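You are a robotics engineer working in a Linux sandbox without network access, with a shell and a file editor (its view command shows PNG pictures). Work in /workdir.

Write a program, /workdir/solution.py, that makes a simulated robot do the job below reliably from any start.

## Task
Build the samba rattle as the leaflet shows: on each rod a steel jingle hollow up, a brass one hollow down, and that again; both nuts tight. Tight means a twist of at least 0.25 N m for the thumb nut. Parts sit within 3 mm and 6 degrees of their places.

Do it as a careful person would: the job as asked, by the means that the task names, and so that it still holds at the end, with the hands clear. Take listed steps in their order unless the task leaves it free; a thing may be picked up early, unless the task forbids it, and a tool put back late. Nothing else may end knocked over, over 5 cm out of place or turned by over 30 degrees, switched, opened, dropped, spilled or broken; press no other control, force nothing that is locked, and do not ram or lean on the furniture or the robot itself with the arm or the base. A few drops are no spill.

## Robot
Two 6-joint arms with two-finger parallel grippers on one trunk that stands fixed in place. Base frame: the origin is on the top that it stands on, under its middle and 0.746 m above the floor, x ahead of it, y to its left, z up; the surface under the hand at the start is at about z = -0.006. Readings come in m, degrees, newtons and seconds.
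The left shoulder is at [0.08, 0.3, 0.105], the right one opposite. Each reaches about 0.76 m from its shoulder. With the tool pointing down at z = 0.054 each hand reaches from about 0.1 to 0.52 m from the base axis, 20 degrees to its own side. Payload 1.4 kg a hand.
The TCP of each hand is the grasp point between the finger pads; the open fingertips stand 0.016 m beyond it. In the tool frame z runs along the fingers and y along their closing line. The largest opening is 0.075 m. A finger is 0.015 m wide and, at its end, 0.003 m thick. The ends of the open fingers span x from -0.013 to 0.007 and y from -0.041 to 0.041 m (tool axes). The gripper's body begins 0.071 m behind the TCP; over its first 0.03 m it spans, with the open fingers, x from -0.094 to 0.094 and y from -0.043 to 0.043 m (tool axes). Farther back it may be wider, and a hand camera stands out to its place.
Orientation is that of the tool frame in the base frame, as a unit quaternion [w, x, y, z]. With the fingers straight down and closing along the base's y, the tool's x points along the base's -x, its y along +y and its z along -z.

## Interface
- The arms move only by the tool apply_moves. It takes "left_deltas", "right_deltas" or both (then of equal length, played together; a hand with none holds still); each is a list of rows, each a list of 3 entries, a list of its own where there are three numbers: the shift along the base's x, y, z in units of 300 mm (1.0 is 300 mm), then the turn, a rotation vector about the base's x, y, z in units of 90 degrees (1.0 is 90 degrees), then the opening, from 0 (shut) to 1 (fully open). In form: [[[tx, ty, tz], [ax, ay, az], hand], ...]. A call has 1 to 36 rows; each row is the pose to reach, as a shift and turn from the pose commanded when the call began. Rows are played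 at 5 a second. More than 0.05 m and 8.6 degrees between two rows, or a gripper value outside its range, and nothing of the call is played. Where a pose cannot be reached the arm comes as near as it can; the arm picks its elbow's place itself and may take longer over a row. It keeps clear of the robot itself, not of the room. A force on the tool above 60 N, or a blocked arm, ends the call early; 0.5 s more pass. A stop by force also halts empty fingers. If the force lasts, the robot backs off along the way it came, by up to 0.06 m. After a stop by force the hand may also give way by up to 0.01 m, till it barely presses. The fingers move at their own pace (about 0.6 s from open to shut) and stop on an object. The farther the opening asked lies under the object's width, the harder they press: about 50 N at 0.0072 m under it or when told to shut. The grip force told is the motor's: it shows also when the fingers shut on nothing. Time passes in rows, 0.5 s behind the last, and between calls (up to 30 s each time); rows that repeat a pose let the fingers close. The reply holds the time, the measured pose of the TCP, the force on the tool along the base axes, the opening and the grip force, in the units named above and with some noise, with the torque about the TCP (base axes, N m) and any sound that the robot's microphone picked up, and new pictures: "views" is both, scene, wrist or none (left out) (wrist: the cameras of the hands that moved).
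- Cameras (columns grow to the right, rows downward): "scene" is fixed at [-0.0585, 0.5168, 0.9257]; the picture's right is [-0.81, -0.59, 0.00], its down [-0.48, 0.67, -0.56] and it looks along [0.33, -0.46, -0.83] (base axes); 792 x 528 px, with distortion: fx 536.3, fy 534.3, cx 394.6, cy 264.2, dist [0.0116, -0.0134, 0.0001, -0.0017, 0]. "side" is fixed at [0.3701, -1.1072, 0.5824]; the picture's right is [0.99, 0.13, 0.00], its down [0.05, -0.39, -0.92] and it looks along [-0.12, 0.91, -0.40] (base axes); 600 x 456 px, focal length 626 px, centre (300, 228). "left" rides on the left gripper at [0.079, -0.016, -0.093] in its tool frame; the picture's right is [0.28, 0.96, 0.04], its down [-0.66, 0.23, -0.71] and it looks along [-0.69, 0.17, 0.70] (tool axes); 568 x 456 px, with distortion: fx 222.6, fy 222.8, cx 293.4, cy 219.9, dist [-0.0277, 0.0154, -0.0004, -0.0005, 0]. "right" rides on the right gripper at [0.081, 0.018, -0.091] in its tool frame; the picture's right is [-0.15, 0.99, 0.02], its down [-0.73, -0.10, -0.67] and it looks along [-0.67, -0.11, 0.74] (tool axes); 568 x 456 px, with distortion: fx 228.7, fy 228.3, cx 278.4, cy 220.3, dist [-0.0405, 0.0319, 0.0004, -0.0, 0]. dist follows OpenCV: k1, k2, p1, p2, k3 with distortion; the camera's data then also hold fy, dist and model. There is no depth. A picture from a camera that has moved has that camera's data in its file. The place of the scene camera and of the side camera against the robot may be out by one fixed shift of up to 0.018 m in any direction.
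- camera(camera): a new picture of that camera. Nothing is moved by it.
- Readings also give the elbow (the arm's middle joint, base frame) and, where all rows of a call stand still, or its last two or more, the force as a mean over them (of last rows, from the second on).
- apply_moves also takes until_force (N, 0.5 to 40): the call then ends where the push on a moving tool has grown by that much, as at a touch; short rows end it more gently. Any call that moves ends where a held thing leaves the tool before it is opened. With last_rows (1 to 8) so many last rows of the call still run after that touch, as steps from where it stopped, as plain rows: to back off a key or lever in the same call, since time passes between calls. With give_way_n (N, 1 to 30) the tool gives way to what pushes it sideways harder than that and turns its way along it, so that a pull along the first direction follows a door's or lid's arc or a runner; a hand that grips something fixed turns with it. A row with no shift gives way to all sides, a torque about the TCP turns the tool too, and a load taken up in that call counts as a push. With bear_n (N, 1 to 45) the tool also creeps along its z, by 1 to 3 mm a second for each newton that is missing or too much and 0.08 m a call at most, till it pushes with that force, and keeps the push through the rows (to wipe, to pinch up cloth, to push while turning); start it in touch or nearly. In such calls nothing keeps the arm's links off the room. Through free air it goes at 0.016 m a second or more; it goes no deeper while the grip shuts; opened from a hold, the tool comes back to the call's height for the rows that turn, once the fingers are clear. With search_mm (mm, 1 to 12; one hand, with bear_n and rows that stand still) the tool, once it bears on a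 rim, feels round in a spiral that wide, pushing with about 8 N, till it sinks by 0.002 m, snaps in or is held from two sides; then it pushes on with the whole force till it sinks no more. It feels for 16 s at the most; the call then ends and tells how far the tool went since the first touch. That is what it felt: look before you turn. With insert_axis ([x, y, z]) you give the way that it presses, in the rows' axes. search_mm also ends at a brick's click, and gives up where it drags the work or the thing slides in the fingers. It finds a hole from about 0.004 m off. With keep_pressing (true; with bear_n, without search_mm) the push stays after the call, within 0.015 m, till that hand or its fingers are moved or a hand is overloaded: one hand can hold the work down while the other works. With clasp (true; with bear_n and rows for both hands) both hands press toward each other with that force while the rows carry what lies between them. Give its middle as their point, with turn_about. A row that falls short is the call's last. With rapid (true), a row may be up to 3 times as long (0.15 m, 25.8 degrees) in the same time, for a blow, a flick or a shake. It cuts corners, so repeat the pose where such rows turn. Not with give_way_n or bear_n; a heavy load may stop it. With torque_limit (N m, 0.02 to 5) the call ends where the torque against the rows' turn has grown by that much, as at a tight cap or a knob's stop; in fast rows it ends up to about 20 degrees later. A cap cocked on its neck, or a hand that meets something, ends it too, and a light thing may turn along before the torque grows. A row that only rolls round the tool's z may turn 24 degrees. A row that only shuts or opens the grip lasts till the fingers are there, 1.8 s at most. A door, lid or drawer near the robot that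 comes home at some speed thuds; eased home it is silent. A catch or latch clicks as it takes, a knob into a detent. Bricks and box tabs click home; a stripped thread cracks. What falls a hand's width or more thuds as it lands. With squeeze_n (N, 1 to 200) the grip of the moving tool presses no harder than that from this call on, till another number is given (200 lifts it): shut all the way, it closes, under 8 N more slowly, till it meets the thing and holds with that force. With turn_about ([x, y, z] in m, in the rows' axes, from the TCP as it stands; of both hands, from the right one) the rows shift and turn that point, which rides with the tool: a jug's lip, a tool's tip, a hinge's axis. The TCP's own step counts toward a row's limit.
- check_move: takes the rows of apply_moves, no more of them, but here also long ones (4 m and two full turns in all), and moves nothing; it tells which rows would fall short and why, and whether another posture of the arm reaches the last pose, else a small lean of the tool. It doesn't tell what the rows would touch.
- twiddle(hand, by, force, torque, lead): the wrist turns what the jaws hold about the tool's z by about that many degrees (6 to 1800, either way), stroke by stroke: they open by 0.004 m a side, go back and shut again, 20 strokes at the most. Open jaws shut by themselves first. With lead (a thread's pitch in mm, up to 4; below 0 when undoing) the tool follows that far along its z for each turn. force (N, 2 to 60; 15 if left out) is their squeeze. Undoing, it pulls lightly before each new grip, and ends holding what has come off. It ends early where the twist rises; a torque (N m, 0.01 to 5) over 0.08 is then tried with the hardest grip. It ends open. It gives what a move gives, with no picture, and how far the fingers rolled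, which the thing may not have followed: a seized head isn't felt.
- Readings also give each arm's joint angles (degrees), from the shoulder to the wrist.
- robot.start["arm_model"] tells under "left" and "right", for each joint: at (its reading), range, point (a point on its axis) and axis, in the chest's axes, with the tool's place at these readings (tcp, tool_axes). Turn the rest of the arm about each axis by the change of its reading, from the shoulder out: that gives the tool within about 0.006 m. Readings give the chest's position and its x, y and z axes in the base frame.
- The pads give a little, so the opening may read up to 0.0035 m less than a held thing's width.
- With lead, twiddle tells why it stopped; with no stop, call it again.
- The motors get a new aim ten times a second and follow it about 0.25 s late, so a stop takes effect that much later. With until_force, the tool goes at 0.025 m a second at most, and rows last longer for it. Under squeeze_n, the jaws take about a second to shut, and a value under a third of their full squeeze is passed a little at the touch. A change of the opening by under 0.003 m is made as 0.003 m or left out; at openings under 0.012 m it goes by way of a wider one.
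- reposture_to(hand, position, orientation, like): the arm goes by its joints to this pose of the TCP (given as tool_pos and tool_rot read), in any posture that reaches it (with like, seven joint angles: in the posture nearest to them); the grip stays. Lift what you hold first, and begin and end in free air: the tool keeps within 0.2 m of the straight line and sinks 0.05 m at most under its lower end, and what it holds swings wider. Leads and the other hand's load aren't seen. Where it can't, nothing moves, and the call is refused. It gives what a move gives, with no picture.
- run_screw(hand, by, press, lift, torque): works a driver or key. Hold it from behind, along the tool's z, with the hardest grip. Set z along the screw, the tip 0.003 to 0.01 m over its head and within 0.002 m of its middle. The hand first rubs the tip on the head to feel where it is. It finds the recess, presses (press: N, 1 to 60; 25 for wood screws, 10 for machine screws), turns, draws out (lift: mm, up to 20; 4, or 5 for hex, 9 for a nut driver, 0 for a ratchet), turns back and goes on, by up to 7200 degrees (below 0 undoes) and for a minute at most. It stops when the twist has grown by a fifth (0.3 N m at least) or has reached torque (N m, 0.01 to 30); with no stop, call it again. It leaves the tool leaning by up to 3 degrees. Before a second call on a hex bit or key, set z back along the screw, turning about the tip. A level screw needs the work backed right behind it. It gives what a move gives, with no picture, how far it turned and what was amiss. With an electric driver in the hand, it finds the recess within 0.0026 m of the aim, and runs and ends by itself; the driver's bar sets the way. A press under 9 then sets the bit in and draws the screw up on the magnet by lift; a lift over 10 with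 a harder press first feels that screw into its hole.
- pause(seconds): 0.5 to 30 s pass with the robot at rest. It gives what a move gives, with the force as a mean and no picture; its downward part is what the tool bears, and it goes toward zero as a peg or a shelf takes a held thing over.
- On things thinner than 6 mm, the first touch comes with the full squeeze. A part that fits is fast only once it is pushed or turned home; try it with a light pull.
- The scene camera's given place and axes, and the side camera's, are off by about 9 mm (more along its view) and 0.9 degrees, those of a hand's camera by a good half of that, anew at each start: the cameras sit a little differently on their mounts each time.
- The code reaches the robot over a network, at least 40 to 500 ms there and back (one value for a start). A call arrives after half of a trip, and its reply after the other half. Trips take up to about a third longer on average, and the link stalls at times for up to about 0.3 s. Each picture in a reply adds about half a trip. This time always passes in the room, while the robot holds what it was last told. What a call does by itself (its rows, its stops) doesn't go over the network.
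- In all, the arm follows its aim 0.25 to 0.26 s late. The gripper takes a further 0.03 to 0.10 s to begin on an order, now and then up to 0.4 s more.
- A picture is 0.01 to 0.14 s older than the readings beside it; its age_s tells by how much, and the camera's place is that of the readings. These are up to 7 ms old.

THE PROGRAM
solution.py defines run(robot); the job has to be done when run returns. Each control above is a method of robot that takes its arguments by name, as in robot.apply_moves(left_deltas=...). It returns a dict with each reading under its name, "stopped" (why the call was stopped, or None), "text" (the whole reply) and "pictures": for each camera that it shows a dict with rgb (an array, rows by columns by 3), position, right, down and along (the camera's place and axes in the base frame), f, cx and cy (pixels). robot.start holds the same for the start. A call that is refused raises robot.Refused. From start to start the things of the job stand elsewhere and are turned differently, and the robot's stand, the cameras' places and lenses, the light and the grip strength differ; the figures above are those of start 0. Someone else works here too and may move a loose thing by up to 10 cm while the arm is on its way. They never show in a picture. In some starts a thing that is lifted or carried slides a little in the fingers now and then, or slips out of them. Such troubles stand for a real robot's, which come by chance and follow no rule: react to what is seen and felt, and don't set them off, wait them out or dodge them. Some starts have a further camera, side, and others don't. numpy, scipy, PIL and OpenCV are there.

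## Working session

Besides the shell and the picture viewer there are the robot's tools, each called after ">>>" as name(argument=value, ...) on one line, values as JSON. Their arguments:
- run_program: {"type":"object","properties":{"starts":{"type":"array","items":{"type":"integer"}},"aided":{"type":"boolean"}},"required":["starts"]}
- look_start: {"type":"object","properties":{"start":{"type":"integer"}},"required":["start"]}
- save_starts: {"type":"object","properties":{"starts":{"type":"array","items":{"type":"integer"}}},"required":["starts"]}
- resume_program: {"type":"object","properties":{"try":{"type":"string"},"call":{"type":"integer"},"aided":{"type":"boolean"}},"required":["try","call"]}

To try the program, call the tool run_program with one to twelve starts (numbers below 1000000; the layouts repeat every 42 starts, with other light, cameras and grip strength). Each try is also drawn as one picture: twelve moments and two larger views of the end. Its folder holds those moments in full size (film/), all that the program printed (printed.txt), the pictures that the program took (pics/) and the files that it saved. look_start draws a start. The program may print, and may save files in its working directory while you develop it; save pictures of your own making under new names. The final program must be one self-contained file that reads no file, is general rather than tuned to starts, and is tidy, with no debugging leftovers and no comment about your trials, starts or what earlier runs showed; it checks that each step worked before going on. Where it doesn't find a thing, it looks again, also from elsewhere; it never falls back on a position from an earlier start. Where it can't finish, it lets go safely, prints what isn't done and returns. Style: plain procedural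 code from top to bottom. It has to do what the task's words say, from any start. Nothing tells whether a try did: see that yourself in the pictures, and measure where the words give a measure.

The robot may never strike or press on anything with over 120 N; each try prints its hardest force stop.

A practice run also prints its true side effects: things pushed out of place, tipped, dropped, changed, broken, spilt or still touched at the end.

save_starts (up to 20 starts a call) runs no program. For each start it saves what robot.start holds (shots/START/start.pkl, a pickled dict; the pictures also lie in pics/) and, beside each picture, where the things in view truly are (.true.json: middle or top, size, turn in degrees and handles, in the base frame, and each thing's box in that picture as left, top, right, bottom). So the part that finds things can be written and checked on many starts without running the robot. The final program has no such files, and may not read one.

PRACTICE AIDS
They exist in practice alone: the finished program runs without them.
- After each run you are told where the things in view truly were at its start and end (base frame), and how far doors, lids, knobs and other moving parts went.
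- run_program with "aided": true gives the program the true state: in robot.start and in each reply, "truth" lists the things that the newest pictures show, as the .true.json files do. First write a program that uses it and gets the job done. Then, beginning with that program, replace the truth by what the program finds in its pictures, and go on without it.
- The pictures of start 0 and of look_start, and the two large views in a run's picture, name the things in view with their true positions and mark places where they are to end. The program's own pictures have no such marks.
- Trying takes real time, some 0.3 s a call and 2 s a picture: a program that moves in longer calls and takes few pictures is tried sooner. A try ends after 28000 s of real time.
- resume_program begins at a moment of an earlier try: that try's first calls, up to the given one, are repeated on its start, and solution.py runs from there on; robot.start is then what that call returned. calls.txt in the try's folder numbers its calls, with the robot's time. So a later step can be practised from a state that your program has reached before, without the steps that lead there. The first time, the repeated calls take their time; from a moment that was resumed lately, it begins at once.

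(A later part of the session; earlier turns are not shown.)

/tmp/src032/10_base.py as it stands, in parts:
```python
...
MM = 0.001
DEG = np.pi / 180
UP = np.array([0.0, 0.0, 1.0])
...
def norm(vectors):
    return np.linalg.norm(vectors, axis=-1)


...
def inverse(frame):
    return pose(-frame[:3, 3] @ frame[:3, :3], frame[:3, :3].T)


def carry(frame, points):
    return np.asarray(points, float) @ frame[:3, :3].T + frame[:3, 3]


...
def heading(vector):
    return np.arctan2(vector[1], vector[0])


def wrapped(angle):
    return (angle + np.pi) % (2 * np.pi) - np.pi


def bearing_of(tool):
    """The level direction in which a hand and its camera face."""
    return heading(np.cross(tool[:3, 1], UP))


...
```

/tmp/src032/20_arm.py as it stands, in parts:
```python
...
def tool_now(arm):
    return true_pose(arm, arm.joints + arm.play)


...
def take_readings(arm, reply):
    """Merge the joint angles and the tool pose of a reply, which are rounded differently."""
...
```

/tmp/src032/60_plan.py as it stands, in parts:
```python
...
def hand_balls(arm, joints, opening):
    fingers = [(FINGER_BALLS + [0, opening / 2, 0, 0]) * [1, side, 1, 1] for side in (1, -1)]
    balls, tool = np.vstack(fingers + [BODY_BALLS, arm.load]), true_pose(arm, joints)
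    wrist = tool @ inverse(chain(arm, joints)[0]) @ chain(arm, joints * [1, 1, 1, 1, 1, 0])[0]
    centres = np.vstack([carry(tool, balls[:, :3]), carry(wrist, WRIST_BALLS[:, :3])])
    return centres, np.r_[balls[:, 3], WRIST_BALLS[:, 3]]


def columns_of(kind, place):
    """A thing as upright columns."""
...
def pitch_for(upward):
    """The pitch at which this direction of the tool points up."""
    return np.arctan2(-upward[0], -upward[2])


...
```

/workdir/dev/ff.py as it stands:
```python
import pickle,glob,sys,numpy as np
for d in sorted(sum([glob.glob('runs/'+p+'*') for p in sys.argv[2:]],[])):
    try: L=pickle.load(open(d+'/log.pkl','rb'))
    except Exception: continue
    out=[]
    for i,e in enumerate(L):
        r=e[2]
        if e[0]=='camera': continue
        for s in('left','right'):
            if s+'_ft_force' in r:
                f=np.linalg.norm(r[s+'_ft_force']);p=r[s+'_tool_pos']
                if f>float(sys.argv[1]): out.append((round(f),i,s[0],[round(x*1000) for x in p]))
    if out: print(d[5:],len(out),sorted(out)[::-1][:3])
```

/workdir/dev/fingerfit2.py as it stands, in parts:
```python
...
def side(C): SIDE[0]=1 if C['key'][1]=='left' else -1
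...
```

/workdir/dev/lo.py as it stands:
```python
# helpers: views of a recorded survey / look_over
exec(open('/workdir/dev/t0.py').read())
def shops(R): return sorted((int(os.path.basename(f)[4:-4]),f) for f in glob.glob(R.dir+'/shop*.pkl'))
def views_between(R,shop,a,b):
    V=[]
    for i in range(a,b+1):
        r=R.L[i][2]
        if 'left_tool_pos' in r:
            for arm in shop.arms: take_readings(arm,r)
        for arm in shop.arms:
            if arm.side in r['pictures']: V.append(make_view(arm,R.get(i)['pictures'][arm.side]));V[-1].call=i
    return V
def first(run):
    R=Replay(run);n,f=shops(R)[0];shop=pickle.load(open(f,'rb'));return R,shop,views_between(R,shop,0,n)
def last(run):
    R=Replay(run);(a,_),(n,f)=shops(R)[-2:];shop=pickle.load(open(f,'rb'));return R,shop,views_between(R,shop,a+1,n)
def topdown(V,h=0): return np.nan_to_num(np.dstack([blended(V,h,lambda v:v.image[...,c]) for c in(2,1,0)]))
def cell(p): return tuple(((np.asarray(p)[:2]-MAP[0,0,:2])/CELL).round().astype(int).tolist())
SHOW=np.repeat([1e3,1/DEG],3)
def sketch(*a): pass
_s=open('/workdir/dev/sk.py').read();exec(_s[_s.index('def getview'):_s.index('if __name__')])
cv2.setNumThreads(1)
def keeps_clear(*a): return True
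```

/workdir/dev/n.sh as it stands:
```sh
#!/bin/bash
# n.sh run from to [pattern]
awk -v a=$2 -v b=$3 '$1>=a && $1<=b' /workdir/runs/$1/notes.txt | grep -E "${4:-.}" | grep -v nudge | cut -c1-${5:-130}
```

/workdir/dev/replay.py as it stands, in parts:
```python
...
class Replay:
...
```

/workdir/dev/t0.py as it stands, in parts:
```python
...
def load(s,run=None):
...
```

>>> run_program(starts=[223,220,265,231,236,240,222,243,212,239])

```text
start 223: the program ran to its end; ended at 2164 s after 1577 calls; force stops 0; side effects: none; picture: runs/032_start223/film.png
truly, at the start (base frame, m): rattle frame middle [0.306, -0.127, 0.038], turned -91.0 degrees; steel jingle middle [0.152, 0.187, 0.016], turned 81.0 degrees; steel jingle middle [0.229, 0.189, 0.016], turned 99.0 degrees; steel jingle middle [0.307, 0.191, 0.016], turned 85.0 degrees; steel jingle middle [0.153, 0.107, 0.016], turned 82.0 degrees; steel jingle middle [0.232, 0.108, 0.016], turned 112.0 degrees; steel jingle middle [0.309, 0.112, 0.016], turned -96.0 degrees; brass jingle middle [0.206, -0.413, 0.014], turned 71.0 degrees; brass jingle middle [0.275, -0.452, 0.014], turned 92.0 degrees; brass jingle middle [0.342, -0.491, 0.014], turned 71.0 degrees; brass jingle middle [0.166, -0.482, 0.014], turned 60.0 degrees; brass jingle middle [0.234, -0.52, 0.014], turned 48.0 degrees; brass jingle middle [0.302, -0.56, 0.014], turned -115.0 degrees; top rail middle [0.209, -0.145, 0.012], turned 101.0 degrees; spacer sleeve middle [0.523, 0.048, 0.016], turned 96.0 degrees; spacer sleeve middle [0.405, -0.208, 0.024], turned -23.0 degrees
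truly, at the end (base frame, m): rattle frame middle [0.299, -0.117, 0.038], turned -94.0 degrees; steel jingle middle [0.295, -0.173, 0.014], turned -20.0 degrees; steel jingle middle [0.304, -0.061, 0.014], turned 102.0 degrees; steel jingle middle [0.299, -0.118, 0.014], turned 46.0 degrees; steel jingle middle [0.295, -0.173, 0.024], turned 28.0 degrees; steel jingle middle [0.304, -0.061, 0.024], turned 100.0 degrees; steel jingle middle [0.299, -0.117, 0.024], turned -122.0 degrees; brass jingle middle [0.3, -0.117, 0.029], turned 156.0 degrees; brass jingle middle [0.303, -0.061, 0.029], turned -162.0 degrees; brass jingle middle [0.295, -0.173, 0.029], turned 130.0 degrees; brass jingle middle [0.295, -0.173, 0.019], turned 143.0 degrees; brass jingle middle [0.304, -0.061, 0.019], turned 171.0 degrees; brass jingle middle [0.3, -0.117, 0.019], turned -50.0 degrees; top rail middle [0.298, -0.117, 0.061], turned 86.0 degrees; spacer sleeve middle [0.291, -0.223, 0.034], turned 64.0 degrees; spacer sleeve middle [0.306, -0.011, 0.034], turned 9.0 degrees
nut: down and twisted with 0.49 N m
nut: down and twisted with 0.51 N m
The rattle is built and both nuts are tight.
cpu 149

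start 220: the program ran to its end; ended at 1765 s after 1409 calls; force stops 0; side effects: none; picture: runs/032_start220/film.png
truly, at the start (base frame, m): rattle frame middle [0.318, -0.115, 0.043], turned -85.0 degrees; steel jingle middle [0.198, 0.22, 0.021], turned 86.0 degrees; steel jingle middle [0.277, 0.22, 0.021], turned 97.0 degrees; steel jingle middle [0.355, 0.219, 0.021], turned 77.0 degrees; steel jingle middle [0.198, 0.141, 0.021], turned -99.0 degrees; steel jingle middle [0.276, 0.139, 0.021], turned 75.0 degrees; steel jingle middle [0.354, 0.14, 0.021], turned 96.0 degrees; brass jingle middle [0.355, -0.408, 0.019], turned -53.0 degrees; brass jingle middle [0.425, -0.374, 0.019], turned 114.0 degrees; brass jingle middle [0.495, -0.341, 0.019], turned 128.0 degrees; brass jingle middle [0.389, -0.48, 0.019], turned 102.0 degrees; brass jingle middle [0.46, -0.446, 0.019], turned 104.0 degrees; brass jingle middle [0.53, -0.412, 0.019], turned -65.0 degrees; top rail middle [0.249, -0.186, 0.017], turned 86.0 degrees; spacer sleeve middle [0.375, -0.151, 0.021], turned 12.0 degrees; spacer sleeve middle [0.118, -0.434, 0.021], turned 58.0 degrees
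truly, at the end (base frame, m): rattle frame middle [0.317, -0.109, 0.043], turned -87.0 degrees; steel jingle middle [0.319, -0.165, 0.019], turned -24.0 degrees; steel jingle middle [0.316, -0.108, 0.019], turned 67.0 degrees; steel jingle middle [0.313, -0.052, 0.019], turned 71.0 degrees; steel jingle middle [0.317, -0.11, 0.029], turned -140.0 degrees; steel jingle middle [0.319, -0.165, 0.029], turned 50.0 degrees; steel jingle middle [0.314, -0.053, 0.029], turned 99.0 degrees; brass jingle middle [0.319, -0.166, 0.034], turned 9.0 degrees; brass jingle middle [0.317, -0.11, 0.034], turned 160.0 degrees; brass jingle middle [0.313, -0.054, 0.034], turned -152.0 degrees; brass jingle middle [0.319, -0.165, 0.024], turned 159.0 degrees; brass jingle middle [0.316, -0.109, 0.024], turned 144.0 degrees; brass jingle middle [0.313, -0.054, 0.024], turned 21.0 degrees; top rail middle [0.316, -0.109, 0.066], turned 93.0 degrees; spacer sleeve middle [0.311, -0.003, 0.039], turned 37.0 degrees; spacer sleeve middle [0.323, -0.215, 0.039], turned 104.0 degrees
nut: down and twisted with 0.46 N m
nut: down and twisted with 0.48 N m
The rattle is built and both nuts are tight.
cpu 125

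start 265: the program ran to its end; ended at 2268 s after 1575 calls; force stops 0; side effects: none; picture: runs/032_start265/film.png
truly, at the start (base frame, m): rattle frame middle [0.306, -0.127, 0.038], turned -91.0 degrees; steel jingle middle [0.152, 0.187, 0.016], turned 81.0 degrees; steel jingle middle [0.229, 0.188, 0.016], turned 99.0 degrees; steel jingle middle [0.307, 0.191, 0.016], turned 85.0 degrees; steel jingle middle [0.153, 0.107, 0.016], turned 82.0 degrees; steel jingle middle [0.232, 0.108, 0.016], turned 112.0 degrees; steel jingle middle [0.309, 0.112, 0.016], turned -96.0 degrees; brass jingle middle [0.206, -0.413, 0.014], turned 71.0 degrees; brass jingle middle [0.275, -0.452, 0.014], turned 92.0 degrees; brass jingle middle [0.342, -0.491, 0.014], turned 71.0 degrees; brass jingle middle [0.166, -0.482, 0.014], turned 60.0 degrees; brass jingle middle [0.234, -0.52, 0.014], turned 48.0 degrees; brass jingle middle [0.302, -0.56, 0.014], turned -115.0 degrees; top rail middle [0.209, -0.145, 0.012], turned 101.0 degrees; spacer sleeve middle [0.523, 0.048, 0.016], turned 96.0 degrees; spacer sleeve middle [0.405, -0.208, 0.024], turned -23.0 degrees
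truly, at the end (base frame, m): rattle frame middle [0.305, -0.118, 0.038], turned -92.0 degrees; steel jingle middle [0.303, -0.174, 0.014], turned -18.0 degrees; steel jingle middle [0.306, -0.062, 0.014], turned 105.0 degrees; steel jingle middle [0.305, -0.118, 0.014], turned 46.0 degrees; steel jingle middle [0.304, -0.175, 0.024], turned 29.0 degrees; steel jingle middle [0.305, -0.119, 0.024], turned 97.0 degrees; steel jingle middle [0.307, -0.063, 0.024], turned -87.0 degrees; brass jingle middle [0.304, -0.175, 0.029], turned 135.0 degrees; brass jingle middle [0.306, -0.118, 0.029], turned 179.0 degrees; brass jingle middle [0.307, -0.063, 0.029], turned 179.0 degrees; brass jingle middle [0.307, -0.063, 0.019], turned -164.0 degrees; brass jingle middle [0.304, -0.175, 0.019], turned 126.0 degrees; brass jingle middle [0.305, -0.119, 0.019], turned -48.0 degrees; top rail middle [0.305, -0.118, 0.061], turned 88.0 degrees; spacer sleeve middle [0.302, -0.224, 0.034], turned 90.0 degrees; spacer sleeve middle [0.308, -0.012, 0.034], turned 7.0 degrees
nut: down and twisted with 0.48 N m
nut: down and twisted with 0.50 N m
The rattle is built and both nuts are tight.
cpu 141

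start 231: the program ran to its end; ended at 1879 s after 1220 calls; force stops 0; side effects: none; picture: runs/032_start231/film.png
truly, at the start (base frame, m): rattle frame middle [0.295, 0.21, 0.04], turned -78.0 degrees; steel jingle middle [0.131, 0.542, 0.018], turned 75.0 degrees; steel jingle middle [0.208, 0.533, 0.018], turned 74.0 degrees; steel jingle middle [0.285, 0.526, 0.018], turned 69.0 degrees; steel jingle middle [0.121, 0.463, 0.018], turned -111.0 degrees; steel jingle middle [0.198, 0.454, 0.018], turned -89.0 degrees; steel jingle middle [0.275, 0.444, 0.018], turned -93.0 degrees; brass jingle middle [0.279, -0.063, 0.017], turned 93.0 degrees; brass jingle middle [0.355, -0.047, 0.017], turned 107.0 degrees; brass jingle middle [0.432, -0.032, 0.017], turned -83.0 degrees; brass jingle middle [0.295, -0.141, 0.017], turned 77.0 degrees; brass jingle middle [0.371, -0.125, 0.017], turned 104.0 degrees; brass jingle middle [0.447, -0.11, 0.017], turned 93.0 degrees; top rail middle [0.227, 0.197, 0.015], turned -66.0 degrees; spacer sleeve middle [0.058, 0.59, 0.018], turned -166.0 degrees; spacer sleeve middle [0.084, 0.064, 0.018], turned 49.0 degrees
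truly, at the end (base frame, m): rattle frame middle [0.294, 0.213, 0.04], turned -75.0 degrees; steel jingle middle [0.28, 0.268, 0.016], turned 8.0 degrees; steel jingle middle [0.294, 0.213, 0.016], turned 18.0 degrees; steel jingle middle [0.294, 0.213, 0.026], turned 158.0 degrees; steel jingle middle [0.279, 0.267, 0.026], turned -146.0 degrees; steel jingle middle [0.309, 0.159, 0.026], turned -172.0 degrees; brass jingle middle [0.308, 0.159, 0.031], turned 93.0 degrees; brass jingle middle [0.294, 0.213, 0.031], turned 123.0 degrees; brass jingle middle [0.279, 0.267, 0.031], turned -60.0 degrees; brass jingle middle [0.279, 0.268, 0.021], turned 119.0 degrees; brass jingle middle [0.294, 0.214, 0.021], turned 147.0 degrees; brass jingle middle [0.309, 0.16, 0.021], turned 136.0 degrees; top rail middle [0.294, 0.213, 0.064], turned -75.0 degrees; spacer sleeve middle [0.321, 0.111, 0.036], turned 92.0 degrees; spacer sleeve middle [0.267, 0.316, 0.036], turned 125.0 degrees; thumb nut middle [0.321, 0.111, 0.077], turned 31.0 degrees
nut: down and twisted with 0.46 N m
nut: down and twisted with 0.45 N m
The rattle is built and both nuts are tight.
cpu 139

start 236: the program ran to its end; ended at 1852 s after 1663 calls; force stops 0; side effects: none; picture: runs/032_start236/film.png
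truly, at the start (base frame, m): rattle frame middle [0.256, 0.319, 0.038], turned -74.0 degrees; steel jingle middle [0.073, 0.733, 0.016], turned 46.0 degrees; steel jingle middle [0.14, 0.693, 0.016], turned -93.0 degrees; steel jingle middle [0.207, 0.654, 0.016], turned 53.0 degrees; steel jingle middle [0.032, 0.664, 0.016], turned 44.0 degrees; steel jingle middle [0.1, 0.625, 0.016], turned -106.0 degrees; steel jingle middle [0.167, 0.585, 0.016], turned -120.0 degrees; brass jingle middle [0.19, -0.028, 0.015], turned -78.0 degrees; brass jingle middle [0.255, 0.016, 0.015], turned 130.0 degrees; brass jingle middle [0.32, 0.06, 0.015], turned 110.0 degrees; brass jingle middle [0.236, -0.094, 0.015], turned 144.0 degrees; brass jingle middle [0.3, -0.05, 0.015], turned -59.0 degrees; brass jingle middle [0.365, -0.007, 0.015], turned 114.0 degrees; top rail middle [0.16, 0.326, 0.013], turned 100.0 degrees; spacer sleeve middle [0.343, 0.277, 0.024], turned 160.0 degrees; spacer sleeve middle [0.295, 0.402, 0.024], turned -69.0 degrees
truly, at the end (base frame, m): rattle frame middle [0.235, 0.318, 0.038], turned -72.0 degrees; steel jingle middle [0.235, 0.319, 0.014], turned -34.0 degrees; steel jingle middle [0.251, 0.265, 0.014], turned 150.0 degrees; steel jingle middle [0.251, 0.265, 0.024], turned -55.0 degrees; steel jingle middle [0.217, 0.371, 0.014], turned -56.0 degrees; steel jingle middle [0.235, 0.318, 0.024], turned 179.0 degrees; steel jingle middle [0.217, 0.371, 0.024], turned 166.0 degrees; brass jingle middle [0.251, 0.265, 0.019], turned -61.0 degrees; brass jingle middle [0.217, 0.371, 0.029], turned -175.0 degrees; brass jingle middle [0.235, 0.318, 0.029], turned 130.0 degrees; brass jingle middle [0.235, 0.318, 0.019], turned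 -148.0 degrees; brass jingle middle [0.217, 0.371, 0.019], turned -8.0 degrees; brass jingle middle [0.251, 0.265, 0.029], turned 105.0 degrees; top rail middle [0.234, 0.318, 0.062], turned -72.0 degrees; spacer sleeve middle [0.268, 0.218, 0.034], turned 155.0 degrees; spacer sleeve middle [0.201, 0.419, 0.034], turned -55.0 degrees
nut: down and twisted with 0.46 N m
nut: down and twisted with 0.46 N m
The rattle is built and both nuts are tight.
cpu 107

start 240: the program ran to its end; ended at 2096 s after 1591 calls; force stops 0; side effects: none; picture: runs/032_start240/film.png
truly, at the start (base frame, m): rattle frame middle [0.355, 0.149, 0.037], turned -126.0 degrees; steel jingle middle [0.534, 0.546, 0.015], turned -178.0 degrees; steel jingle middle [0.575, 0.479, 0.015], turned -135.0 degrees; steel jingle middle [0.613, 0.412, 0.015], turned 22.0 degrees; steel jingle middle [0.465, 0.505, 0.015], turned 22.0 degrees; steel jingle middle [0.505, 0.438, 0.015], turned 16.0 degrees; steel jingle middle [0.543, 0.371, 0.015], turned -142.0 degrees; brass jingle middle [0.14, -0.068, 0.013], turned 71.0 degrees; brass jingle middle [0.213, -0.093, 0.013], turned -93.0 degrees; brass jingle middle [0.288, -0.117, 0.013], turned -96.0 degrees; brass jingle middle [0.115, -0.143, 0.013], turned -126.0 degrees; brass jingle middle [0.188, -0.168, 0.013], turned -108.0 degrees; brass jingle middle [0.262, -0.192, 0.013], turned -98.0 degrees; top rail middle [0.281, 0.18, 0.011], turned 55.0 degrees; spacer sleeve middle [0.539, 0.244, 0.015], turned 143.0 degrees; spacer sleeve middle [0.468, 0.189, 0.015], turned 37.0 degrees
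truly, at the end (base frame, m): rattle frame middle [0.348, 0.158, 0.037], turned -127.0 degrees; steel jingle middle [0.348, 0.158, 0.013], turned 126.0 degrees; steel jingle middle [0.381, 0.203, 0.013], turned -133.0 degrees; steel jingle middle [0.382, 0.203, 0.023], turned 4.0 degrees; steel jingle middle [0.315, 0.114, 0.013], turned -13.0 degrees; steel jingle middle [0.315, 0.113, 0.023], turned -12.0 degrees; steel jingle middle [0.349, 0.158, 0.023], turned -177.0 degrees; brass jingle middle [0.382, 0.203, 0.028], turned 171.0 degrees; brass jingle middle [0.315, 0.113, 0.028], turned -34.0 degrees; brass jingle middle [0.349, 0.158, 0.028], turned -33.0 degrees; brass jingle middle [0.349, 0.158, 0.018], turned -101.0 degrees; brass jingle middle [0.382, 0.203, 0.018], turned -7.0 degrees; brass jingle middle [0.315, 0.114, 0.018], turned -118.0 degrees; top rail middle [0.348, 0.159, 0.06], turned 53.0 degrees; spacer sleeve middle [0.285, 0.073, 0.033], turned 107.0 degrees; spacer sleeve middle [0.411, 0.243, 0.033], turned 47.0 degrees
nut: down and twisted with 0.50 N m
nut: down and twisted with 0.45 N m
The rattle is built and both nuts are tight.
cpu 142

start 222: the program ran to its end; ended at 2880 s after 3353 calls; force stops 0; side effects: none; picture: runs/032_start222/film.png
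truly, at the start (base frame, m): rattle frame middle [0.32, 0.094, 0.035], turned -132.0 degrees; steel jingle middle [0.494, 0.481, 0.013], turned -157.0 degrees; steel jingle middle [0.539, 0.416, 0.013], turned 27.0 degrees; steel jingle middle [0.583, 0.352, 0.013], turned -161.0 degrees; steel jingle middle [0.428, 0.434, 0.013], turned 36.0 degrees; steel jingle middle [0.472, 0.372, 0.013], turned -163.0 degrees; steel jingle middle [0.516, 0.307, 0.013], turned -167.0 degrees; brass jingle middle [0.117, -0.051, 0.011], turned -140.0 degrees; brass jingle middle [0.166, -0.111, 0.011], turned 25.0 degrees; brass jingle middle [0.218, -0.17, 0.011], turned 32.0 degrees; brass jingle middle [0.056, -0.102, 0.011], turned 17.0 degrees; brass jingle middle [0.105, -0.163, 0.011], turned 47.0 degrees; brass jingle middle [0.156, -0.222, 0.011], turned -148.0 degrees; top rail middle [0.274, 0.214, 0.009], turned -135.0 degrees; spacer sleeve middle [0.249, 0.351, 0.013], turned 67.0 degrees; spacer sleeve middle [0.547, 0.101, 0.013], turned -154.0 degrees
truly, at the end (base frame, m): rattle frame middle [0.393, 0.082, 0.035], turned -149.0 degrees; steel jingle middle [0.392, 0.082, 0.011], turned 123.0 degrees; steel jingle middle [0.344, 0.053, 0.011], turned -97.0 degrees; steel jingle middle [0.44, 0.111, 0.011], turned 176.0 degrees; steel jingle middle [0.344, 0.053, 0.021], turned -19.0 degrees; steel jingle middle [0.441, 0.11, 0.021], turned 109.0 degrees; steel jingle middle [0.392, 0.081, 0.021], turned 121.0 degrees; brass jingle middle [0.441, 0.11, 0.026], turned -178.0 degrees; brass jingle middle [0.344, 0.053, 0.026], turned 49.0 degrees; brass jingle middle [0.392, 0.081, 0.026], turned 33.0 degrees; brass jingle middle [0.392, 0.082, 0.016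], turned 67.0 degrees; brass jingle middle [0.441, 0.11, 0.016], turned 42.0 degrees; brass jingle middle [0.344, 0.053, 0.016], turned -42.0 degrees; top rail middle [0.393, 0.082, 0.058], turned -149.0 degrees; spacer sleeve middle [0.302, 0.027, 0.031], turned -20.0 degrees; spacer sleeve middle [0.483, 0.137, 0.031], turned -157.0 degrees
nut: the frame has moved
nut: the frame has moved
nut: the frame has moved
nut: it was put back
nut: it is not on the frame
nut: it did not go on
nut: down and twisted with 0.46 N m
nut: the fingers did not close on it
nut: down and twisted with 0.50 N m
The rattle is built and both nuts are tight.
cpu 237

start 243: the program ran to its end; ended at 2269 s after 1567 calls; force stops 0; side effects: none; picture: runs/032_start243/film.png
truly, at the start (base frame, m): rattle frame middle [0.332, 0.035, 0.044], turned -91.0 degrees; steel jingle middle [0.263, 0.442, 0.022], turned 73.0 degrees; steel jingle middle [0.34, 0.43, 0.022], turned -105.0 degrees; steel jingle middle [0.417, 0.418, 0.022], turned -93.0 degrees; steel jingle middle [0.249, 0.364, 0.022], turned -82.0 degrees; steel jingle middle [0.327, 0.352, 0.022], turned 85.0 degrees; steel jingle middle [0.403, 0.339, 0.022], turned -110.0 degrees; brass jingle middle [0.217, -0.285, 0.02], turned 91.0 degrees; brass jingle middle [0.287, -0.253, 0.02], turned 123.0 degrees; brass jingle middle [0.357, -0.219, 0.02], turned 95.0 degrees; brass jingle middle [0.25, -0.357, 0.02], turned 108.0 degrees; brass jingle middle [0.32, -0.324, 0.02], turned 132.0 degrees; brass jingle middle [0.392, -0.292, 0.02], turned 125.0 degrees; top rail middle [0.247, 0.085, 0.018], turned 86.0 degrees; spacer sleeve middle [0.145, 0.076, 0.022], turned -48.0 degrees;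 spacer sleeve middle [0.375, -0.053, 0.022], turned 8.0 degrees
truly, at the end (base frame, m): rattle frame middle [0.327, 0.042, 0.044], turned -92.0 degrees; brass jingle middle [0.325, -0.014, 0.025], turned 120.0 degrees; brass jingle middle [0.327, 0.043, 0.035], turned 173.0 degrees; brass jingle middle [0.326, -0.013, 0.035], turned 111.0 degrees; brass jingle middle [0.328, 0.042, 0.025], turned -165.0 degrees; brass jingle middle [0.329, 0.099, 0.025], turned -141.0 degrees; brass jingle middle [0.329, 0.099, 0.035], turned 164.0 degrees; top rail middle [0.328, 0.043, 0.067], turned 88.0 degrees; spacer sleeve middle [0.323, -0.063, 0.04], turned -98.0 degrees; spacer sleeve middle [0.331, 0.148, 0.04], turned 35.0 degrees; thumb nut middle [0.323, -0.064, 0.08], turned 70.0 degrees; thumb nut middle [0.331, 0.148, 0.08], turned -21.0 degrees; jingle board middle [0.304, -0.287, 0.014], turned -65.0 degrees; jingle board middle [0.333, 0.391, 0.014], turned -100.0 degrees; rail rest middle [0.256, 0.08, 0.006], turned -95.0 degrees; parts board middle [0.439, 0.027, 0.008], turned -91.0 degrees
brass: the frame is not where it was
brass: the frame is not where it was
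brass: the frame is not where it was
brass: it was put back
brass: it is not on the frame
brass: it is not down
nut: down and twisted with 0.47 N m
nut: down and twisted with 0.47 N m
The rattle is built and both nuts are tight.
cpu 177

start 212: the program ran to its end; ended at 2272 s after 1891 calls; force stops 0; side effects: none; picture: runs/032_start212/film.png
truly, at the start (base frame, m): rattle frame middle [0.333, 0.086, 0.044], turned -83.0 degrees; steel jingle middle [0.219, 0.421, 0.022], turned 88.0 degrees; steel jingle middle [0.294, 0.442, 0.022], turned 106.0 degrees; steel jingle middle [0.368, 0.463, 0.022], turned 109.0 degrees; steel jingle middle [0.241, 0.344, 0.022], turned -83.0 degrees; steel jingle middle [0.317, 0.364, 0.022], turned -86.0 degrees; steel jingle middle [0.391, 0.386, 0.022], turned -73.0 degrees; brass jingle middle [0.18, -0.227, 0.02], turned 100.0 degrees; brass jingle middle [0.255, -0.208, 0.02], turned -83.0 degrees; brass jingle middle [0.331, -0.189, 0.02], turned -79.0 degrees; brass jingle middle [0.199, -0.305, 0.02], turned 99.0 degrees; brass jingle middle [0.275, -0.286, 0.02], turned 91.0 degrees; brass jingle middle [0.35, -0.266, 0.02], turned 122.0 degrees; top rail middle [0.275, 0.081, 0.019], turned 89.0 degrees; spacer sleeve middle [0.453, 0.218, 0.022], turned 139.0 degrees; spacer sleeve middle [0.447, -0.115, 0.022], turned 114.0 degrees
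truly, at the end (base frame, m): rattle frame middle [0.338, 0.081, 0.044], turned -82.0 degrees; steel jingle middle [0.345, 0.027, 0.02], turned -8.0 degrees; steel jingle middle [0.331, 0.137, 0.02], turned 60.0 degrees; steel jingle middle [0.337, 0.082, 0.02], turned 29.0 degrees; steel jingle middle [0.344, 0.026, 0.03], turned -170.0 degrees; steel jingle middle [0.33, 0.137, 0.03], turned -114.0 degrees; steel jingle middle [0.339, 0.081, 0.03], turned -126.0 degrees; brass jingle middle [0.338, 0.082, 0.035], turned 163.0 degrees; brass jingle middle [0.345, 0.025, 0.035], turned -74.0 degrees; brass jingle middle [0.33, 0.137, 0.035], turned -45.0 degrees; brass jingle middle [0.344, 0.025, 0.025], turned -178.0 degrees; brass jingle middle [0.337, 0.081, 0.025], turned 142.0 degrees; brass jingle middle [0.33, 0.136, 0.025], turned 176.0 degrees; top rail middle [0.338, 0.081, 0.068], turned 98.0 degrees; spacer sleeve middle [0.323, 0.186, 0.04], turned -122.0 degrees; spacer sleeve middle [0.351, -0.024, 0.04], turned 104.0 degrees
steel: it is not down
nut: down and twisted with 0.46 N m
nut: down and twisted with 0.49 N m
The rattle is built and both nuts are tight.
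cpu 150

start 239: the program ran to its end; ended at 4556 s after 4913 calls; force stops 0; side effects: none; picture: runs/032_start239/film.png
truly, at the start (base frame, m): rattle frame middle [0.201, 0.404, 0.036], turned 170.0 degrees; steel jingle middle [0.194, 0.58, 0.014], turned 108.0 degrees; steel jingle middle [0.269, 0.6, 0.014], turned -79.0 degrees; steel jingle middle [0.344, 0.618, 0.014], turned 100.0 degrees; steel jingle middle [0.214, 0.502, 0.014], turned 95.0 degrees; steel jingle middle [0.29, 0.522, 0.014], turned 93.0 degrees; steel jingle middle [0.365, 0.541, 0.014], turned 108.0 degrees; brass jingle middle [0.29, -0.053, 0.012], turned -115.0 degrees; brass jingle middle [0.364, -0.077, 0.012], turned 50.0 degrees; brass jingle middle [0.437, -0.101, 0.012], turned 61.0 degrees; brass jingle middle [0.265, -0.127, 0.012], turned 64.0 degrees; brass jingle middle [0.338, -0.152, 0.012], turned 51.0 degrees; brass jingle middle [0.413, -0.177, 0.012], turned 86.0 degrees; top rail middle [0.28, 0.171, 0.01], turned 83.0 degrees; spacer sleeve middle [0.526, 0.499, 0.014], turned 48.0 degrees; spacer sleeve middle [0.294, 0.009, 0.014], turned 47.0 degrees
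truly, at the end (base frame, m): rattle frame middle [0.145, -0.055, 0.036], turned 97.0 degrees; steel jingle middle [0.138, 0.002, 0.022], turned -12.0 degrees; steel jingle middle [0.151, -0.11, 0.012], turned 144.0 degrees; steel jingle middle [0.139, 0.002, 0.012], turned -63.0 degrees; steel jingle middle [0.146, -0.054, 0.022], turned -7.0 degrees; steel jingle middle [0.153, -0.11, 0.022], turned -29.0 degrees; steel jingle middle [0.146, -0.054, 0.012], turned -15.0 degrees; brass jingle middle [0.152, -0.109, 0.027], turned -137.0 degrees; brass jingle middle [0.139, 0.001, 0.027], turned -33.0 degrees; brass jingle middle [0.146, -0.055, 0.017], turned 136.0 degrees; brass jingle middle [0.146, -0.054, 0.027], turned 43.0 degrees; brass jingle middle [0.138, 0.001, 0.017], turned 108.0 degrees; brass jingle middle [0.152, -0.11, 0.017], turned 127.0 degrees; top rail middle [0.144, -0.054, 0.059], turned 97.0 degrees; spacer sleeve middle [0.157, -0.16, 0.032], turned -86.0 degrees; spacer sleeve middle [0.132, 0.05, 0.032], turned -47.0 degrees
steel: it is not down
nut: down and twisted with 0.49 N m
nut: the other hand did not come to rest on the handle
nut: the other hand did not come to rest on the handle
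nut: the other hand did not come to rest on the handle
nut: down and twisted with 0.47 N m
The rattle is built and both nuts are tight.
cpu 201
```

```bash
cd /workdir; python3 dev/ff.py 20 032; dev/n.sh 032_start239 0 6000 'hold|STROKE|TROUB|TRAVEL|LAY' 130; echo; dev/n.sh 032_start222 0 6000 'PLAN (nut|rail)|TROUB|TRAVEL|LAY|STROKE' 100
```

```text
70 LAY frame left (0, 0, 5.46) [130. -40.   0.]
74 TRAVEL [3.11 3.21 3.21 3.31]
91 TRAVEL [2.68 5.6  2.97 3.09]
104 TRAVEL [2.6  2.7  3.09 2.8 ]
105 TRAVEL [2.35 2.94 2.34 2.88]
210 TRAVEL [3.06 3.01 3.17 3.26]
226 TRAVEL [2.95 2.81 3.67 3.23]
273 TRAVEL [2.93 2.96 2.72 3.13]
286 TRAVEL [3.06 3.43 2.91 3.1 ]
324 TRAVEL [4.01 4.69 3.46 3.02]
344 TRAVEL [2.89 2.66 4.78 3.74]
1206 TRAVEL [2.6  2.7  3.21 2.86]
2647 TRAVEL [2.87 3.31 3.15 3.01]
2662 TRAVEL [2.75 3.48 2.65 3.17]
2684 TROUBLE it is not down
2749 TRAVEL [2.9  3.07 3.04 3.09]
2763 TRAVEL [2.74 3.61 2.93 2.87]
2782 TRAVEL [2.77 2.82 3.46 3.25]
2800 TRAVEL [2.88 2.72 2.8  3.04]
3533 TRAVEL [ 4.83 22.47  3.17  3.21]
3556 TRAVEL [5.84 4.71 6.35 3.12]
3917 TRAVEL [2.6  2.7  3.26 2.8 ]
3955 hold [ 2.41  1.49  0.61  0.09 -0.28  0.01] [1.1, 0.9, 9.3]
3955 STROKE 106.0 left 12 165
3958 TRAVEL [2.33 3.34 2.34 2.9 ]
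4286 TRAVEL [2.6  2.7  3.25 2.8 ]
4296 TRAVEL [2.29 2.9  2.21 2.74]
4302 hold [-0.39 -2.12  8.23 -0.73 -0.05  0.29] [1.4, 1.5, 6.3]
4302 TROUBLE the other hand did not come to rest on the handle
4307 TRAVEL [2.6  2.7  2.88 2.8 ]
4308 TRAVEL [2.37 3.06 2.44 2.75]
4367 TRAVEL [2.33 2.89 2.31 2.81]
4381 hold [ 1.47 -6.8   7.03 -1.78 -0.77 -0.05] [-0.8, 4.5, 9.5]
4381 TROUBLE the other hand did not come to rest on the handle
4386 TRAVEL [2.6  2.7  2.89 2.8 ]
4387 TRAVEL [2.36 3.04 2.44 2.77]
4446 TRAVEL [2.35 2.9  2.31 2.81]
4460 hold [ 2.84 -9.92  7.48 -2.43 -0.71  0.08] [-1.1, 4.9, 11.7]
4460 TROUBLE the other hand did not come to rest on the handle
4465 TRAVEL [2.6 2.7 2.9 2.8]
4466 TRAVEL [2.4  3.15 2.45 2.63]
4525 TRAVEL [2.38 2.97 2.2  2.72]
4532 hold [ 1.36 -2.73  5.64 -0.82 -0.35  0.13] [-0.9, 2.1, 6.2]
4532 STROKE -106.0 right 0 180
4912 TRAVEL [2.6  2.7  2.93 2.8 ]

1855 PLAN rail 0 left (0, 0, 0.34)
1882 PLAN nut -106 left (18, 18, 0.26)
1914 PLAN nut 106 left (42, 42, 1.54)
2057 TROUBLE the frame has moved
2190 TROUBLE the frame has moved
2336 TROUBLE the frame has moved
2378 TROUBLE it was put back
2443 TROUBLE it is not on the frame
2443 PLAN nut 106 left (36, 36, 1.96)
2640 TROUBLE it did not go on
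2742 STROKE -106.0 right 6 180
2945 TRAVEL [ 4.03  3.1  10.34  2.91]
2957 STROKE 106.0 left 12 90
2972 TROUBLE the fingers did not close on it
3048 STROKE 106.0 left 18 75
```

View /workdir/runs/032_start239/film.png

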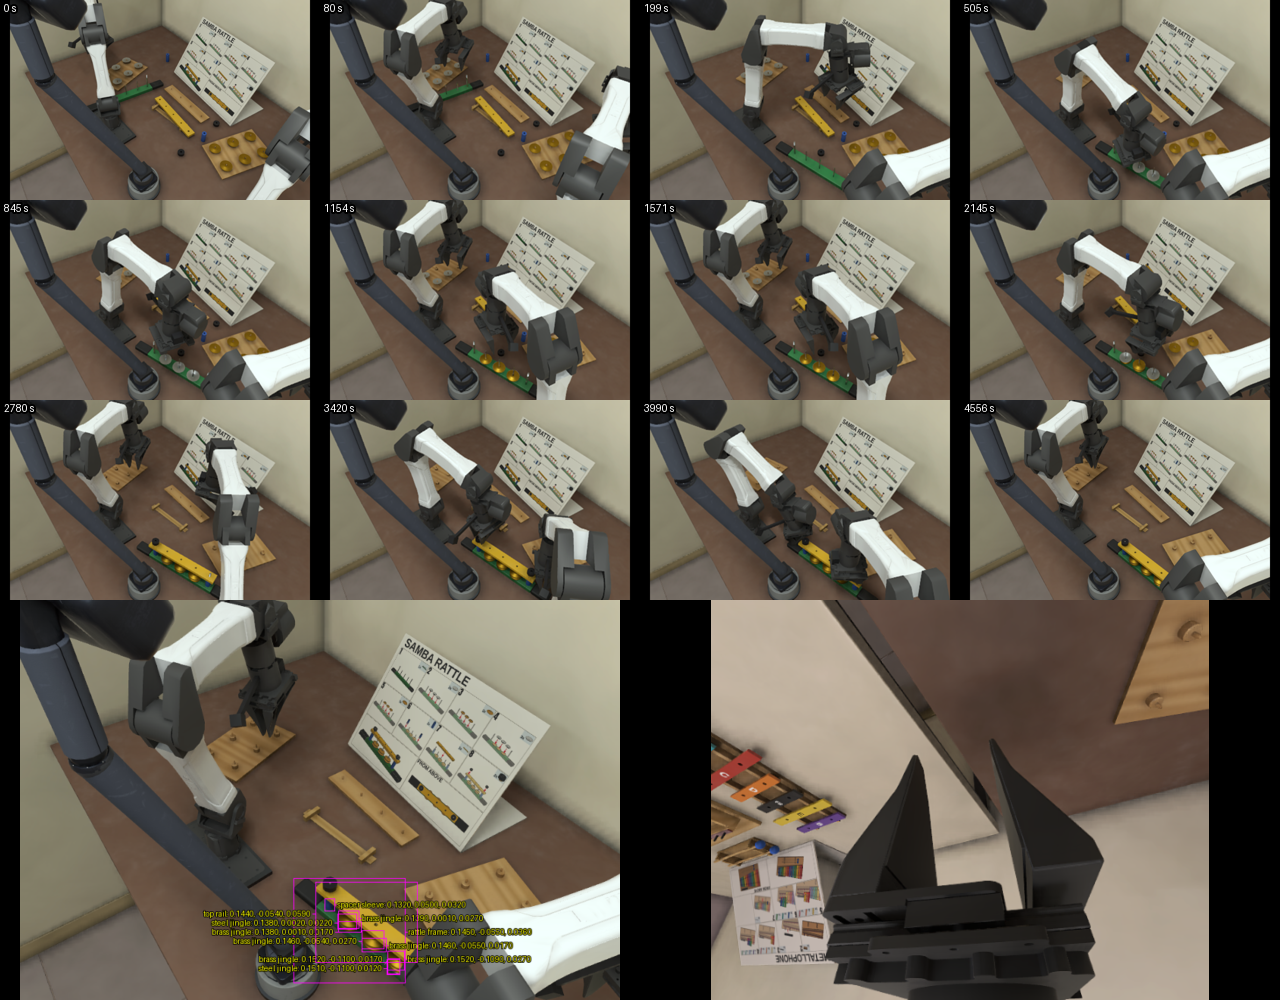

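```bash
cd /workdir; cat > /tmp/t.py <<'E'
exec(open('/workdir/dev/lo.py').read())
import re
rows=[]
for d in sorted(glob.glob('/workdir/runs/02[89]*')+glob.glob('/workdir/runs/03*')):
    run=os.path.basename(d);R=Replay(run);S=shops(R)
    for l in open(d+'/notes.txt'):
        if ' hold ' in l:
            n=int(l.split()[0]);v=[float(x) for x in re.findall(r'-?\d+\.?\d*',l)[1:]]
            shop=pickle.load(open([f for k,f in S if k<n][-1],'rb'));side='left' if 'left_deltas' in R.L[n][1] else 'right'
            arm=shop.arms[side=='right'];take_readings(arm,R.L[n][2]);t=tool_now(arm)
            sk=[e[2]['sketch'] for e in R.L[n-12:n] if 'sketch' in e[2]][-1];fr=sk[-1][-1][1]
            cols=np.vstack([columns_of(p.kind,fr@p.place) for p in shop.built]);c,r=hand_balls(arm,arm.joints,13*MM)
            beside=norm(c[:,None,:2]-cols[:,:2])-cols[:,3];over=c[:,2:]-cols[:,2]
            g=(np.hypot(beside.clip(0),over.clip(0))+np.maximum(beside,over).clip(None,0)).min(axis=1)-r
            rows.append((round(v[2],1),run,side[0],round(pitch_for(t[2])/DEG),round(wrapped(heading(fr[:3,3]-t[:3,3])-bearing_of(t))/DEG),round(g.min()*1e3),int(g.argmin()),(carry(inverse(fr)@t,UP*16*MM)*1e3).round()))
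rows.sort(key=lambda r:-r[0])
for r in rows[:14]: print(*r)
print('...');print(np.percentile([r[0] for r in rows],[5,25,50,75]),sorted(r[5] for r in rows))
E
python3 /tmp/t.py; dev/n.sh 032_start222 1914 2060 'frame|sunk|gripped' 80 | awk 'NR<40'
```

```text
8.2 032_start239 l 19 -37 0 23 [156.   1.  26.]
7.5 032_start239 l 20 -38 -6 20 [147.  -2.  25.]
7.0 032_start239 l 20 -37 -4 23 [151.  -1.  25.]
5.6 032_start239 l 19 -38 0 23 [155.  -2.  23.]
3.3 030_start198 r 18 -8 6 20 [-156.    1.   21.]
3.1 028_start155 r 19 20 3 10 [156.  -1.  21.]
2.8 028_start156 r 17 -5 10 23 [-161.    0.   21.]
2.6 030_start197 r 18 22 3 10 [158.   1.  21.]
2.6 032_start240 r 17 -5 10 23 [-163.    0.   20.]
2.5 029_start132 l 0 -94 1 34 [158.  -0.  21.]
2.5 029_start163 l 1 -83 1 34 [157.  -1.  20.]
2.5 030_start151 l 0 -107 3 21 [157.   1.  20.]
2.2 028_start194 r 18 43 2 10 [-159.    1.   20.]
2.0 028_start158 l 0 -71 0 22 [158.   1.  20.]
...
[-0.98 -0.1   0.7   1.4 ] [-6, -4, -4, -4, -4, -4, -4, -3, -3, -3, -3, -3, -3, -2, -2, -2, -2, -2, -2, -2, -2, -2, -2, -2, -2, -2, -2, -2, -2, -1, -1, -1, -1, -1, -1, -1, -1, -1, -1, -1, -1, -1, 0, 0, 0, 0, 0, 0, 0, 0, 0, 0, 0, 0, 0, 0, 0, 0, 0, 1, 1, 1, 1, 1, 2, 2, 2, 2, 2, 2, 2, 3, 3, 3, 3, 3, 3, 3, 3, 3, 3, 3, 4, 4, 4, 4, 5, 5, 6, 6, 6, 6, 7, 7, 8, 8, 9, 9, 10, 10, 10, 10, 11, 11, 11]
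1914 frame [ 0.33 -1.5   0.42  0.5   0.09  0.15] 0.64
1931 gripped 24.4 58.1 [-0.66  0.    8.56]
1935 frame [-0.71  0.57  0.57  0.12  0.36 -0.5 ] 0.81
1937 frame [ 1.12  0.4   0.66 -0.02  0.16  0.42] 0.78
1946 frame [-0.77 -0.65  0.58 -0.03  0.22 -0.22] 0.79
1955 frame [-0.47  0.88  1.    0.01  0.39 -0.28] 0.77
1957 frame [ 1.38  0.03  0.54  0.04  0.5  -0.5 ] 0.75
1957 sunk [-3.69  0.34 -0.41] [-0.8, 0.3, 3.4]
1959 frame [ 0.56 -0.28  0.39  0.08  0.38  0.09] 0.79
1966 frame [-0.11 -1.33  0.78 -0.09  0.29 -0.05] 0.77
1975 frame [-0.43  0.26  0.96 -0.07  0.4  -0.12] 0.76
1977 frame [ 1.79 -0.08  0.74 -0.03  0.49 -0.57] 0.72
1977 sunk [-1.62 -0.47 -0.38] [-2.1, 0.6, 2.8]
1979 frame [ 0.87 -0.28  0.47  0.01  0.39  0.04] 0.78
1985 frame [-0.5   0.31  0.62  0.    0.41 -0.16] 0.73
1987 frame [ 2.55 -0.27  0.49  0.    0.52 -0.64] 0.71
1987 sunk [-1.71  0.22 -0.47] [-1.2, 0.5, 2.6]
1989 frame [ 0.08  0.01  0.73  0.02  0.4  -0.04] 0.73
1998 frame [ 0.25 -0.27  0.86 -0.02  0.36 -0.01] 0.7
2000 frame [ 2.38  0.1   0.78  0.2   0.74 -1.08] 0.77
2000 sunk [-1.89  0.73 -0.53] [-2.5, 0.7, 3.4]
2002 frame [ 0.46 -0.46  0.8   0.01  0.52  0.12] 0.74
2011 frame [-0.41  0.44  1.25  0.06  0.65 -0.17] 0.74
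2016 frame [ 0.24 -0.1   1.37  0.06  0.68 -0.03] 0.73
2022 frame [ 0.22 -0.17  0.86  0.    0.58  0.13] 0.72
2031 frame [ 0.47 -0.33  1.07 -0.04  0.43  0.09] 0.7
2038 frame [ 3.17  0.26  0.74  0.17  0.73 -1.55] 0.71
2038 sunk [-3.2  -0.87 -0.37] [-1.9, 0.8, 2.7]
2040 frame [ 0.83 -0.72  0.9   0.12  0.62  0.26] 0.75
2049 frame [ 0.06 -0.71  1.03  0.06  0.48 -0.04] 0.73
2054 frame [-0.04  0.44  1.02  0.03  0.5  -0.11] 0.75
2056 frame [ 1.89  0.75  1.18  0.26  1.04 -1.87] 0.71
2056 sunk [-0.29  0.34 -0.15] [-1.2, 0.4, 2.4]
2057 TROUBLE the frame has moved
```

```bash
cd /workdir; cat > /tmp/t.py <<'E'
import glob,re,collections
T=collections.defaultdict(list)
for d in sorted(glob.glob('/workdir/runs/02[6-9]*')+glob.glob('/workdir/runs/03*')):
    cur=None
    for l in open(d+'/notes.txt'):
        m=re.search(r'PLAN (\w+) \S+ (\w+) \((-?\d+)',l)
        if m: cur=[d.split('start')[1],0];T[m[1],int(m[3])].append(cur)
        elif ' sunk ' in l and cur: cur[1]+=1
for k in sorted(T):
    v=T[k];p=[x[1] for x in v]
    if k[0]=='nut' or abs(k[1])>=24: print(k,len(v),'mean %.1f'%(sum(p)/len(p)),[f'{a}:{b}' for a,b in v if b>4 or (k[0]=='nut' and abs(k[1])>=30)])
E
python3 /tmp/t.py; dev/n.sh 032_start222 1914 2760 'sunk|TROUB' 60 | awk '{printf "%s | ",$0} NR%3==0{print ""}' | tr -s ' '; dev/n.sh 032_start222 1914 2060 'held' 80 | awk 'NR%4==1'; dev/n.sh 032_start222 0 70 'find nut'; python3 dev/sk.py 032_start222 4 2 200,110,420,290 1935 1937 1955 1957 1975 1977 1998 2000
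```

```text
('brass', 24) 36 mean 2.2 ['157:18']
('brass', 30) 10 mean 1.2 []
('brass', 36) 3 mean 2.0 []
('nut', -54) 3 mean 2.7 ['156:1', '198:5', '240:2']
('nut', -36) 1 mean 1.0 ['145:1']
('nut', -18) 5 mean 3.0 ['200:5']
('nut', -12) 3 mean 1.3 []
('nut', -6) 7 mean 1.9 ['163:5']
('nut', 0) 59 mean 1.2 ['128:10']
('nut', 6) 25 mean 3.2 ['128:13', '155:14', '158:17']
('nut', 12) 9 mean 1.3 []
('nut', 18) 4 mean 1.0 []
('nut', 24) 6 mean 1.0 []
('nut', 30) 7 mean 1.6 ['152:1', '157:1', '132:1', '140:1', '188:3', '199:3', '236:1']
('nut', 36) 12 mean 3.1 ['138:1', '143:1', '149:1', '160:1', '189:1', '165:1', '167:1', '134:3', '190:2', '209:1', '222:19', '231:5']
('nut', 42) 2 mean 19.0 ['180:15', '222:23']
('rail', 30) 4 mean 3.2 ['240:8']
('sleeve', -66) 1 mean 3.0 []
('sleeve', -54) 2 mean 1.0 []
('sleeve', 24) 5 mean 2.0 []
('sleeve', 30) 8 mean 1.0 []
('sleeve', 36) 6 mean 1.7 []
('sleeve', 42) 5 mean 2.4 ['139:7']
('steel', -42) 1 mean 1.0 []
('steel', 24) 13 mean 1.2 ['167:5']
('steel', 30) 6 mean 1.0 []
1957 sunk [-3.69 0.34 -0.41] [-0.8, 0.3, 3.4] | 1977 sunk [-1.62 -0.47 -0.38] [-2.1, 0.6, 2.8] | 1987 sunk [-1.71 0.22 -0.47] [-1.2, 0.5, 2.6] | 
2000 sunk [-1.89 0.73 -0.53] [-2.5, 0.7, 3.4] | 2038 sunk [-3.2 -0.87 -0.37] [-1.9, 0.8, 2.7] | 2056 sunk [-0.29 0.34 -0.15] [-1.2, 0.4, 2.4] | 
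2057 TROUBLE the frame has moved | 2102 sunk [-2.57 1.86 -0.02] [-1.3, 1.5, 2.5] | 2115 sunk [-1.31 0.63 -0.05] [-2.7, 0.6, 3.4] | 
2146 sunk [-0.88 0.75 -0.06] [-0.7, 0.3, 2.5] | 2155 sunk [-1.12 1.64 -0.08] [-1.2, 1.2, 2.3] | 2161 sunk [-2.59 1.04 -0.2 ] [-2.7, 1.0, 3.2] | 
2174 sunk [-1.79 0.79 -0.23] [-1.8, 1.9, 3.2] | 2181 sunk [ 0.2 -1.07 -0.09] [-2.0, 0.8, 4.3] | 2189 sunk [-0.69 1.19 -0.28] [-1.9, 1.6, 2.5] | 
2190 TROUBLE the frame has moved | 2240 sunk [-3.74 0.53 -0.34] [-1.9, 0.9, 2.9] | 2259 sunk [-3.44 -0.57 -0.46] [-2.5, 0.9, 2.9] | 
2268 sunk [ 1.92 -0.21 0.25] [-3.5, 0.4, 3.5] | 2279 sunk [-3.02 0.46 -0.48] [-2.2, 1.1, 2.8] | 2292 sunk [-1.97 -0.31 -0.54] [-1.8, 0.9, 2.0] | 
2304 sunk [-2.15 -0.13 -0.55] [-2.9, -0.2, 3.2] | 2315 sunk [ 0.03 -0.91 -0.58] [-1.8, 0.2, 2.7] | 2322 sunk [-1.52 0.63 -0.27] [-0.9, 0.8, 1.7] | 
2335 sunk [ 0.39 -0.18 -0.4 ] [-1.9, 1.1, 1.4] | 2336 TROUBLE the frame has moved | 2378 TROUBLE it was put back | 
2443 TROUBLE it is not on the frame | 2464 sunk [-1.68 1.02 -0.44] [-3.0, 2.0, 3.6] | 2475 sunk [-1.19 -0.29 -0.4 ] [-2.2, 1.5, 3.1] | 
2484 sunk [ 1.22 0.87 -0.37] [-2.3, 1.5, 2.2] | 2495 sunk [ 0.67 0.81 -0.33] [-5.3, 1.2, 2.7] | 2503 sunk [-2.28 0.72 -0.49] [-1.6, 0.7, 2.5] | 
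2513 sunk [-1.33 0.75 -0.44] [-1.4, 0.9, 2.0] | 2521 sunk [ 0.25 -0.44 0.24] [-2.9, 1.4, 1.1] | 2529 sunk [-2.02 1.17 -0.5 ] [-1.4, 1.0, 2.7] | 
2537 sunk [ 2.23 0.24 -0.1 ] [-2.1, 1.1, 2.0] | 2550 sunk [-3.22 0.43 -0.62] [-3.0, 1.7, 3.1] | 2563 sunk [-0.64 -1.17 -0.43] [-1.5, 0.7, 2.9] | 
2581 sunk [ 0.84 1.14 -0.43] [-3.4, 1.5, 2.3] | 2613 sunk [-2.62 0.14 -0.59] [-1.9, 1.9, 1.8] | 2623 sunk [-0. 1.39 -0.4 ] [-1.5, 0.5, 1.7] | 
2630 sunk [3.39 0.9 0.01] [-3.5, 0.8, 2.2] | 2639 sunk [-4.19 0.65 -0.92] [-1.7, 0.8, 2.4] | 2640 TROUBLE it did not go on | 
2698 sunk [-3.71 0.02 -0.49] [-2.9, 1.5, 2.5] | 2708 sunk [-1.34 -0.62 -0.55] [-1.9, 0.8, 2.4] | 2731 sunk [ 1.53 -0.05 6.3 ] [-0.9, -0.1, 1.4] | 
1935 held [ 4.07 -0.07  1.54 -3.58  1.11 -4.23] 1.0 0.59
1957 held [ 4.07 -0.07  1.54 -3.58  1.11 -4.23] 2.1 0.67
1977 held [ 4.07 -0.07  1.54 -3.58  1.11 -4.23] 1.5 0.69
1989 held [ 4.07 -0.07  1.54 -3.58  1.11 -4.23] 0.6 0.68
2011 held [ 4.07 -0.07  1.54 -3.58  1.11 -4.23] 1.3 0.67
2038 held [ 3.42 -0.06  2.36 -1.23  0.61 -1.67] 1.9 0.69
2056 held [ 3.42 -0.06  2.36 -1.23  0.61 -1.67] 2.6 0.65
61 find nut [547.92 180.53  10.58] 0 0.84
61 find nut [662.3  289.46  10.44] 0 0.78
```

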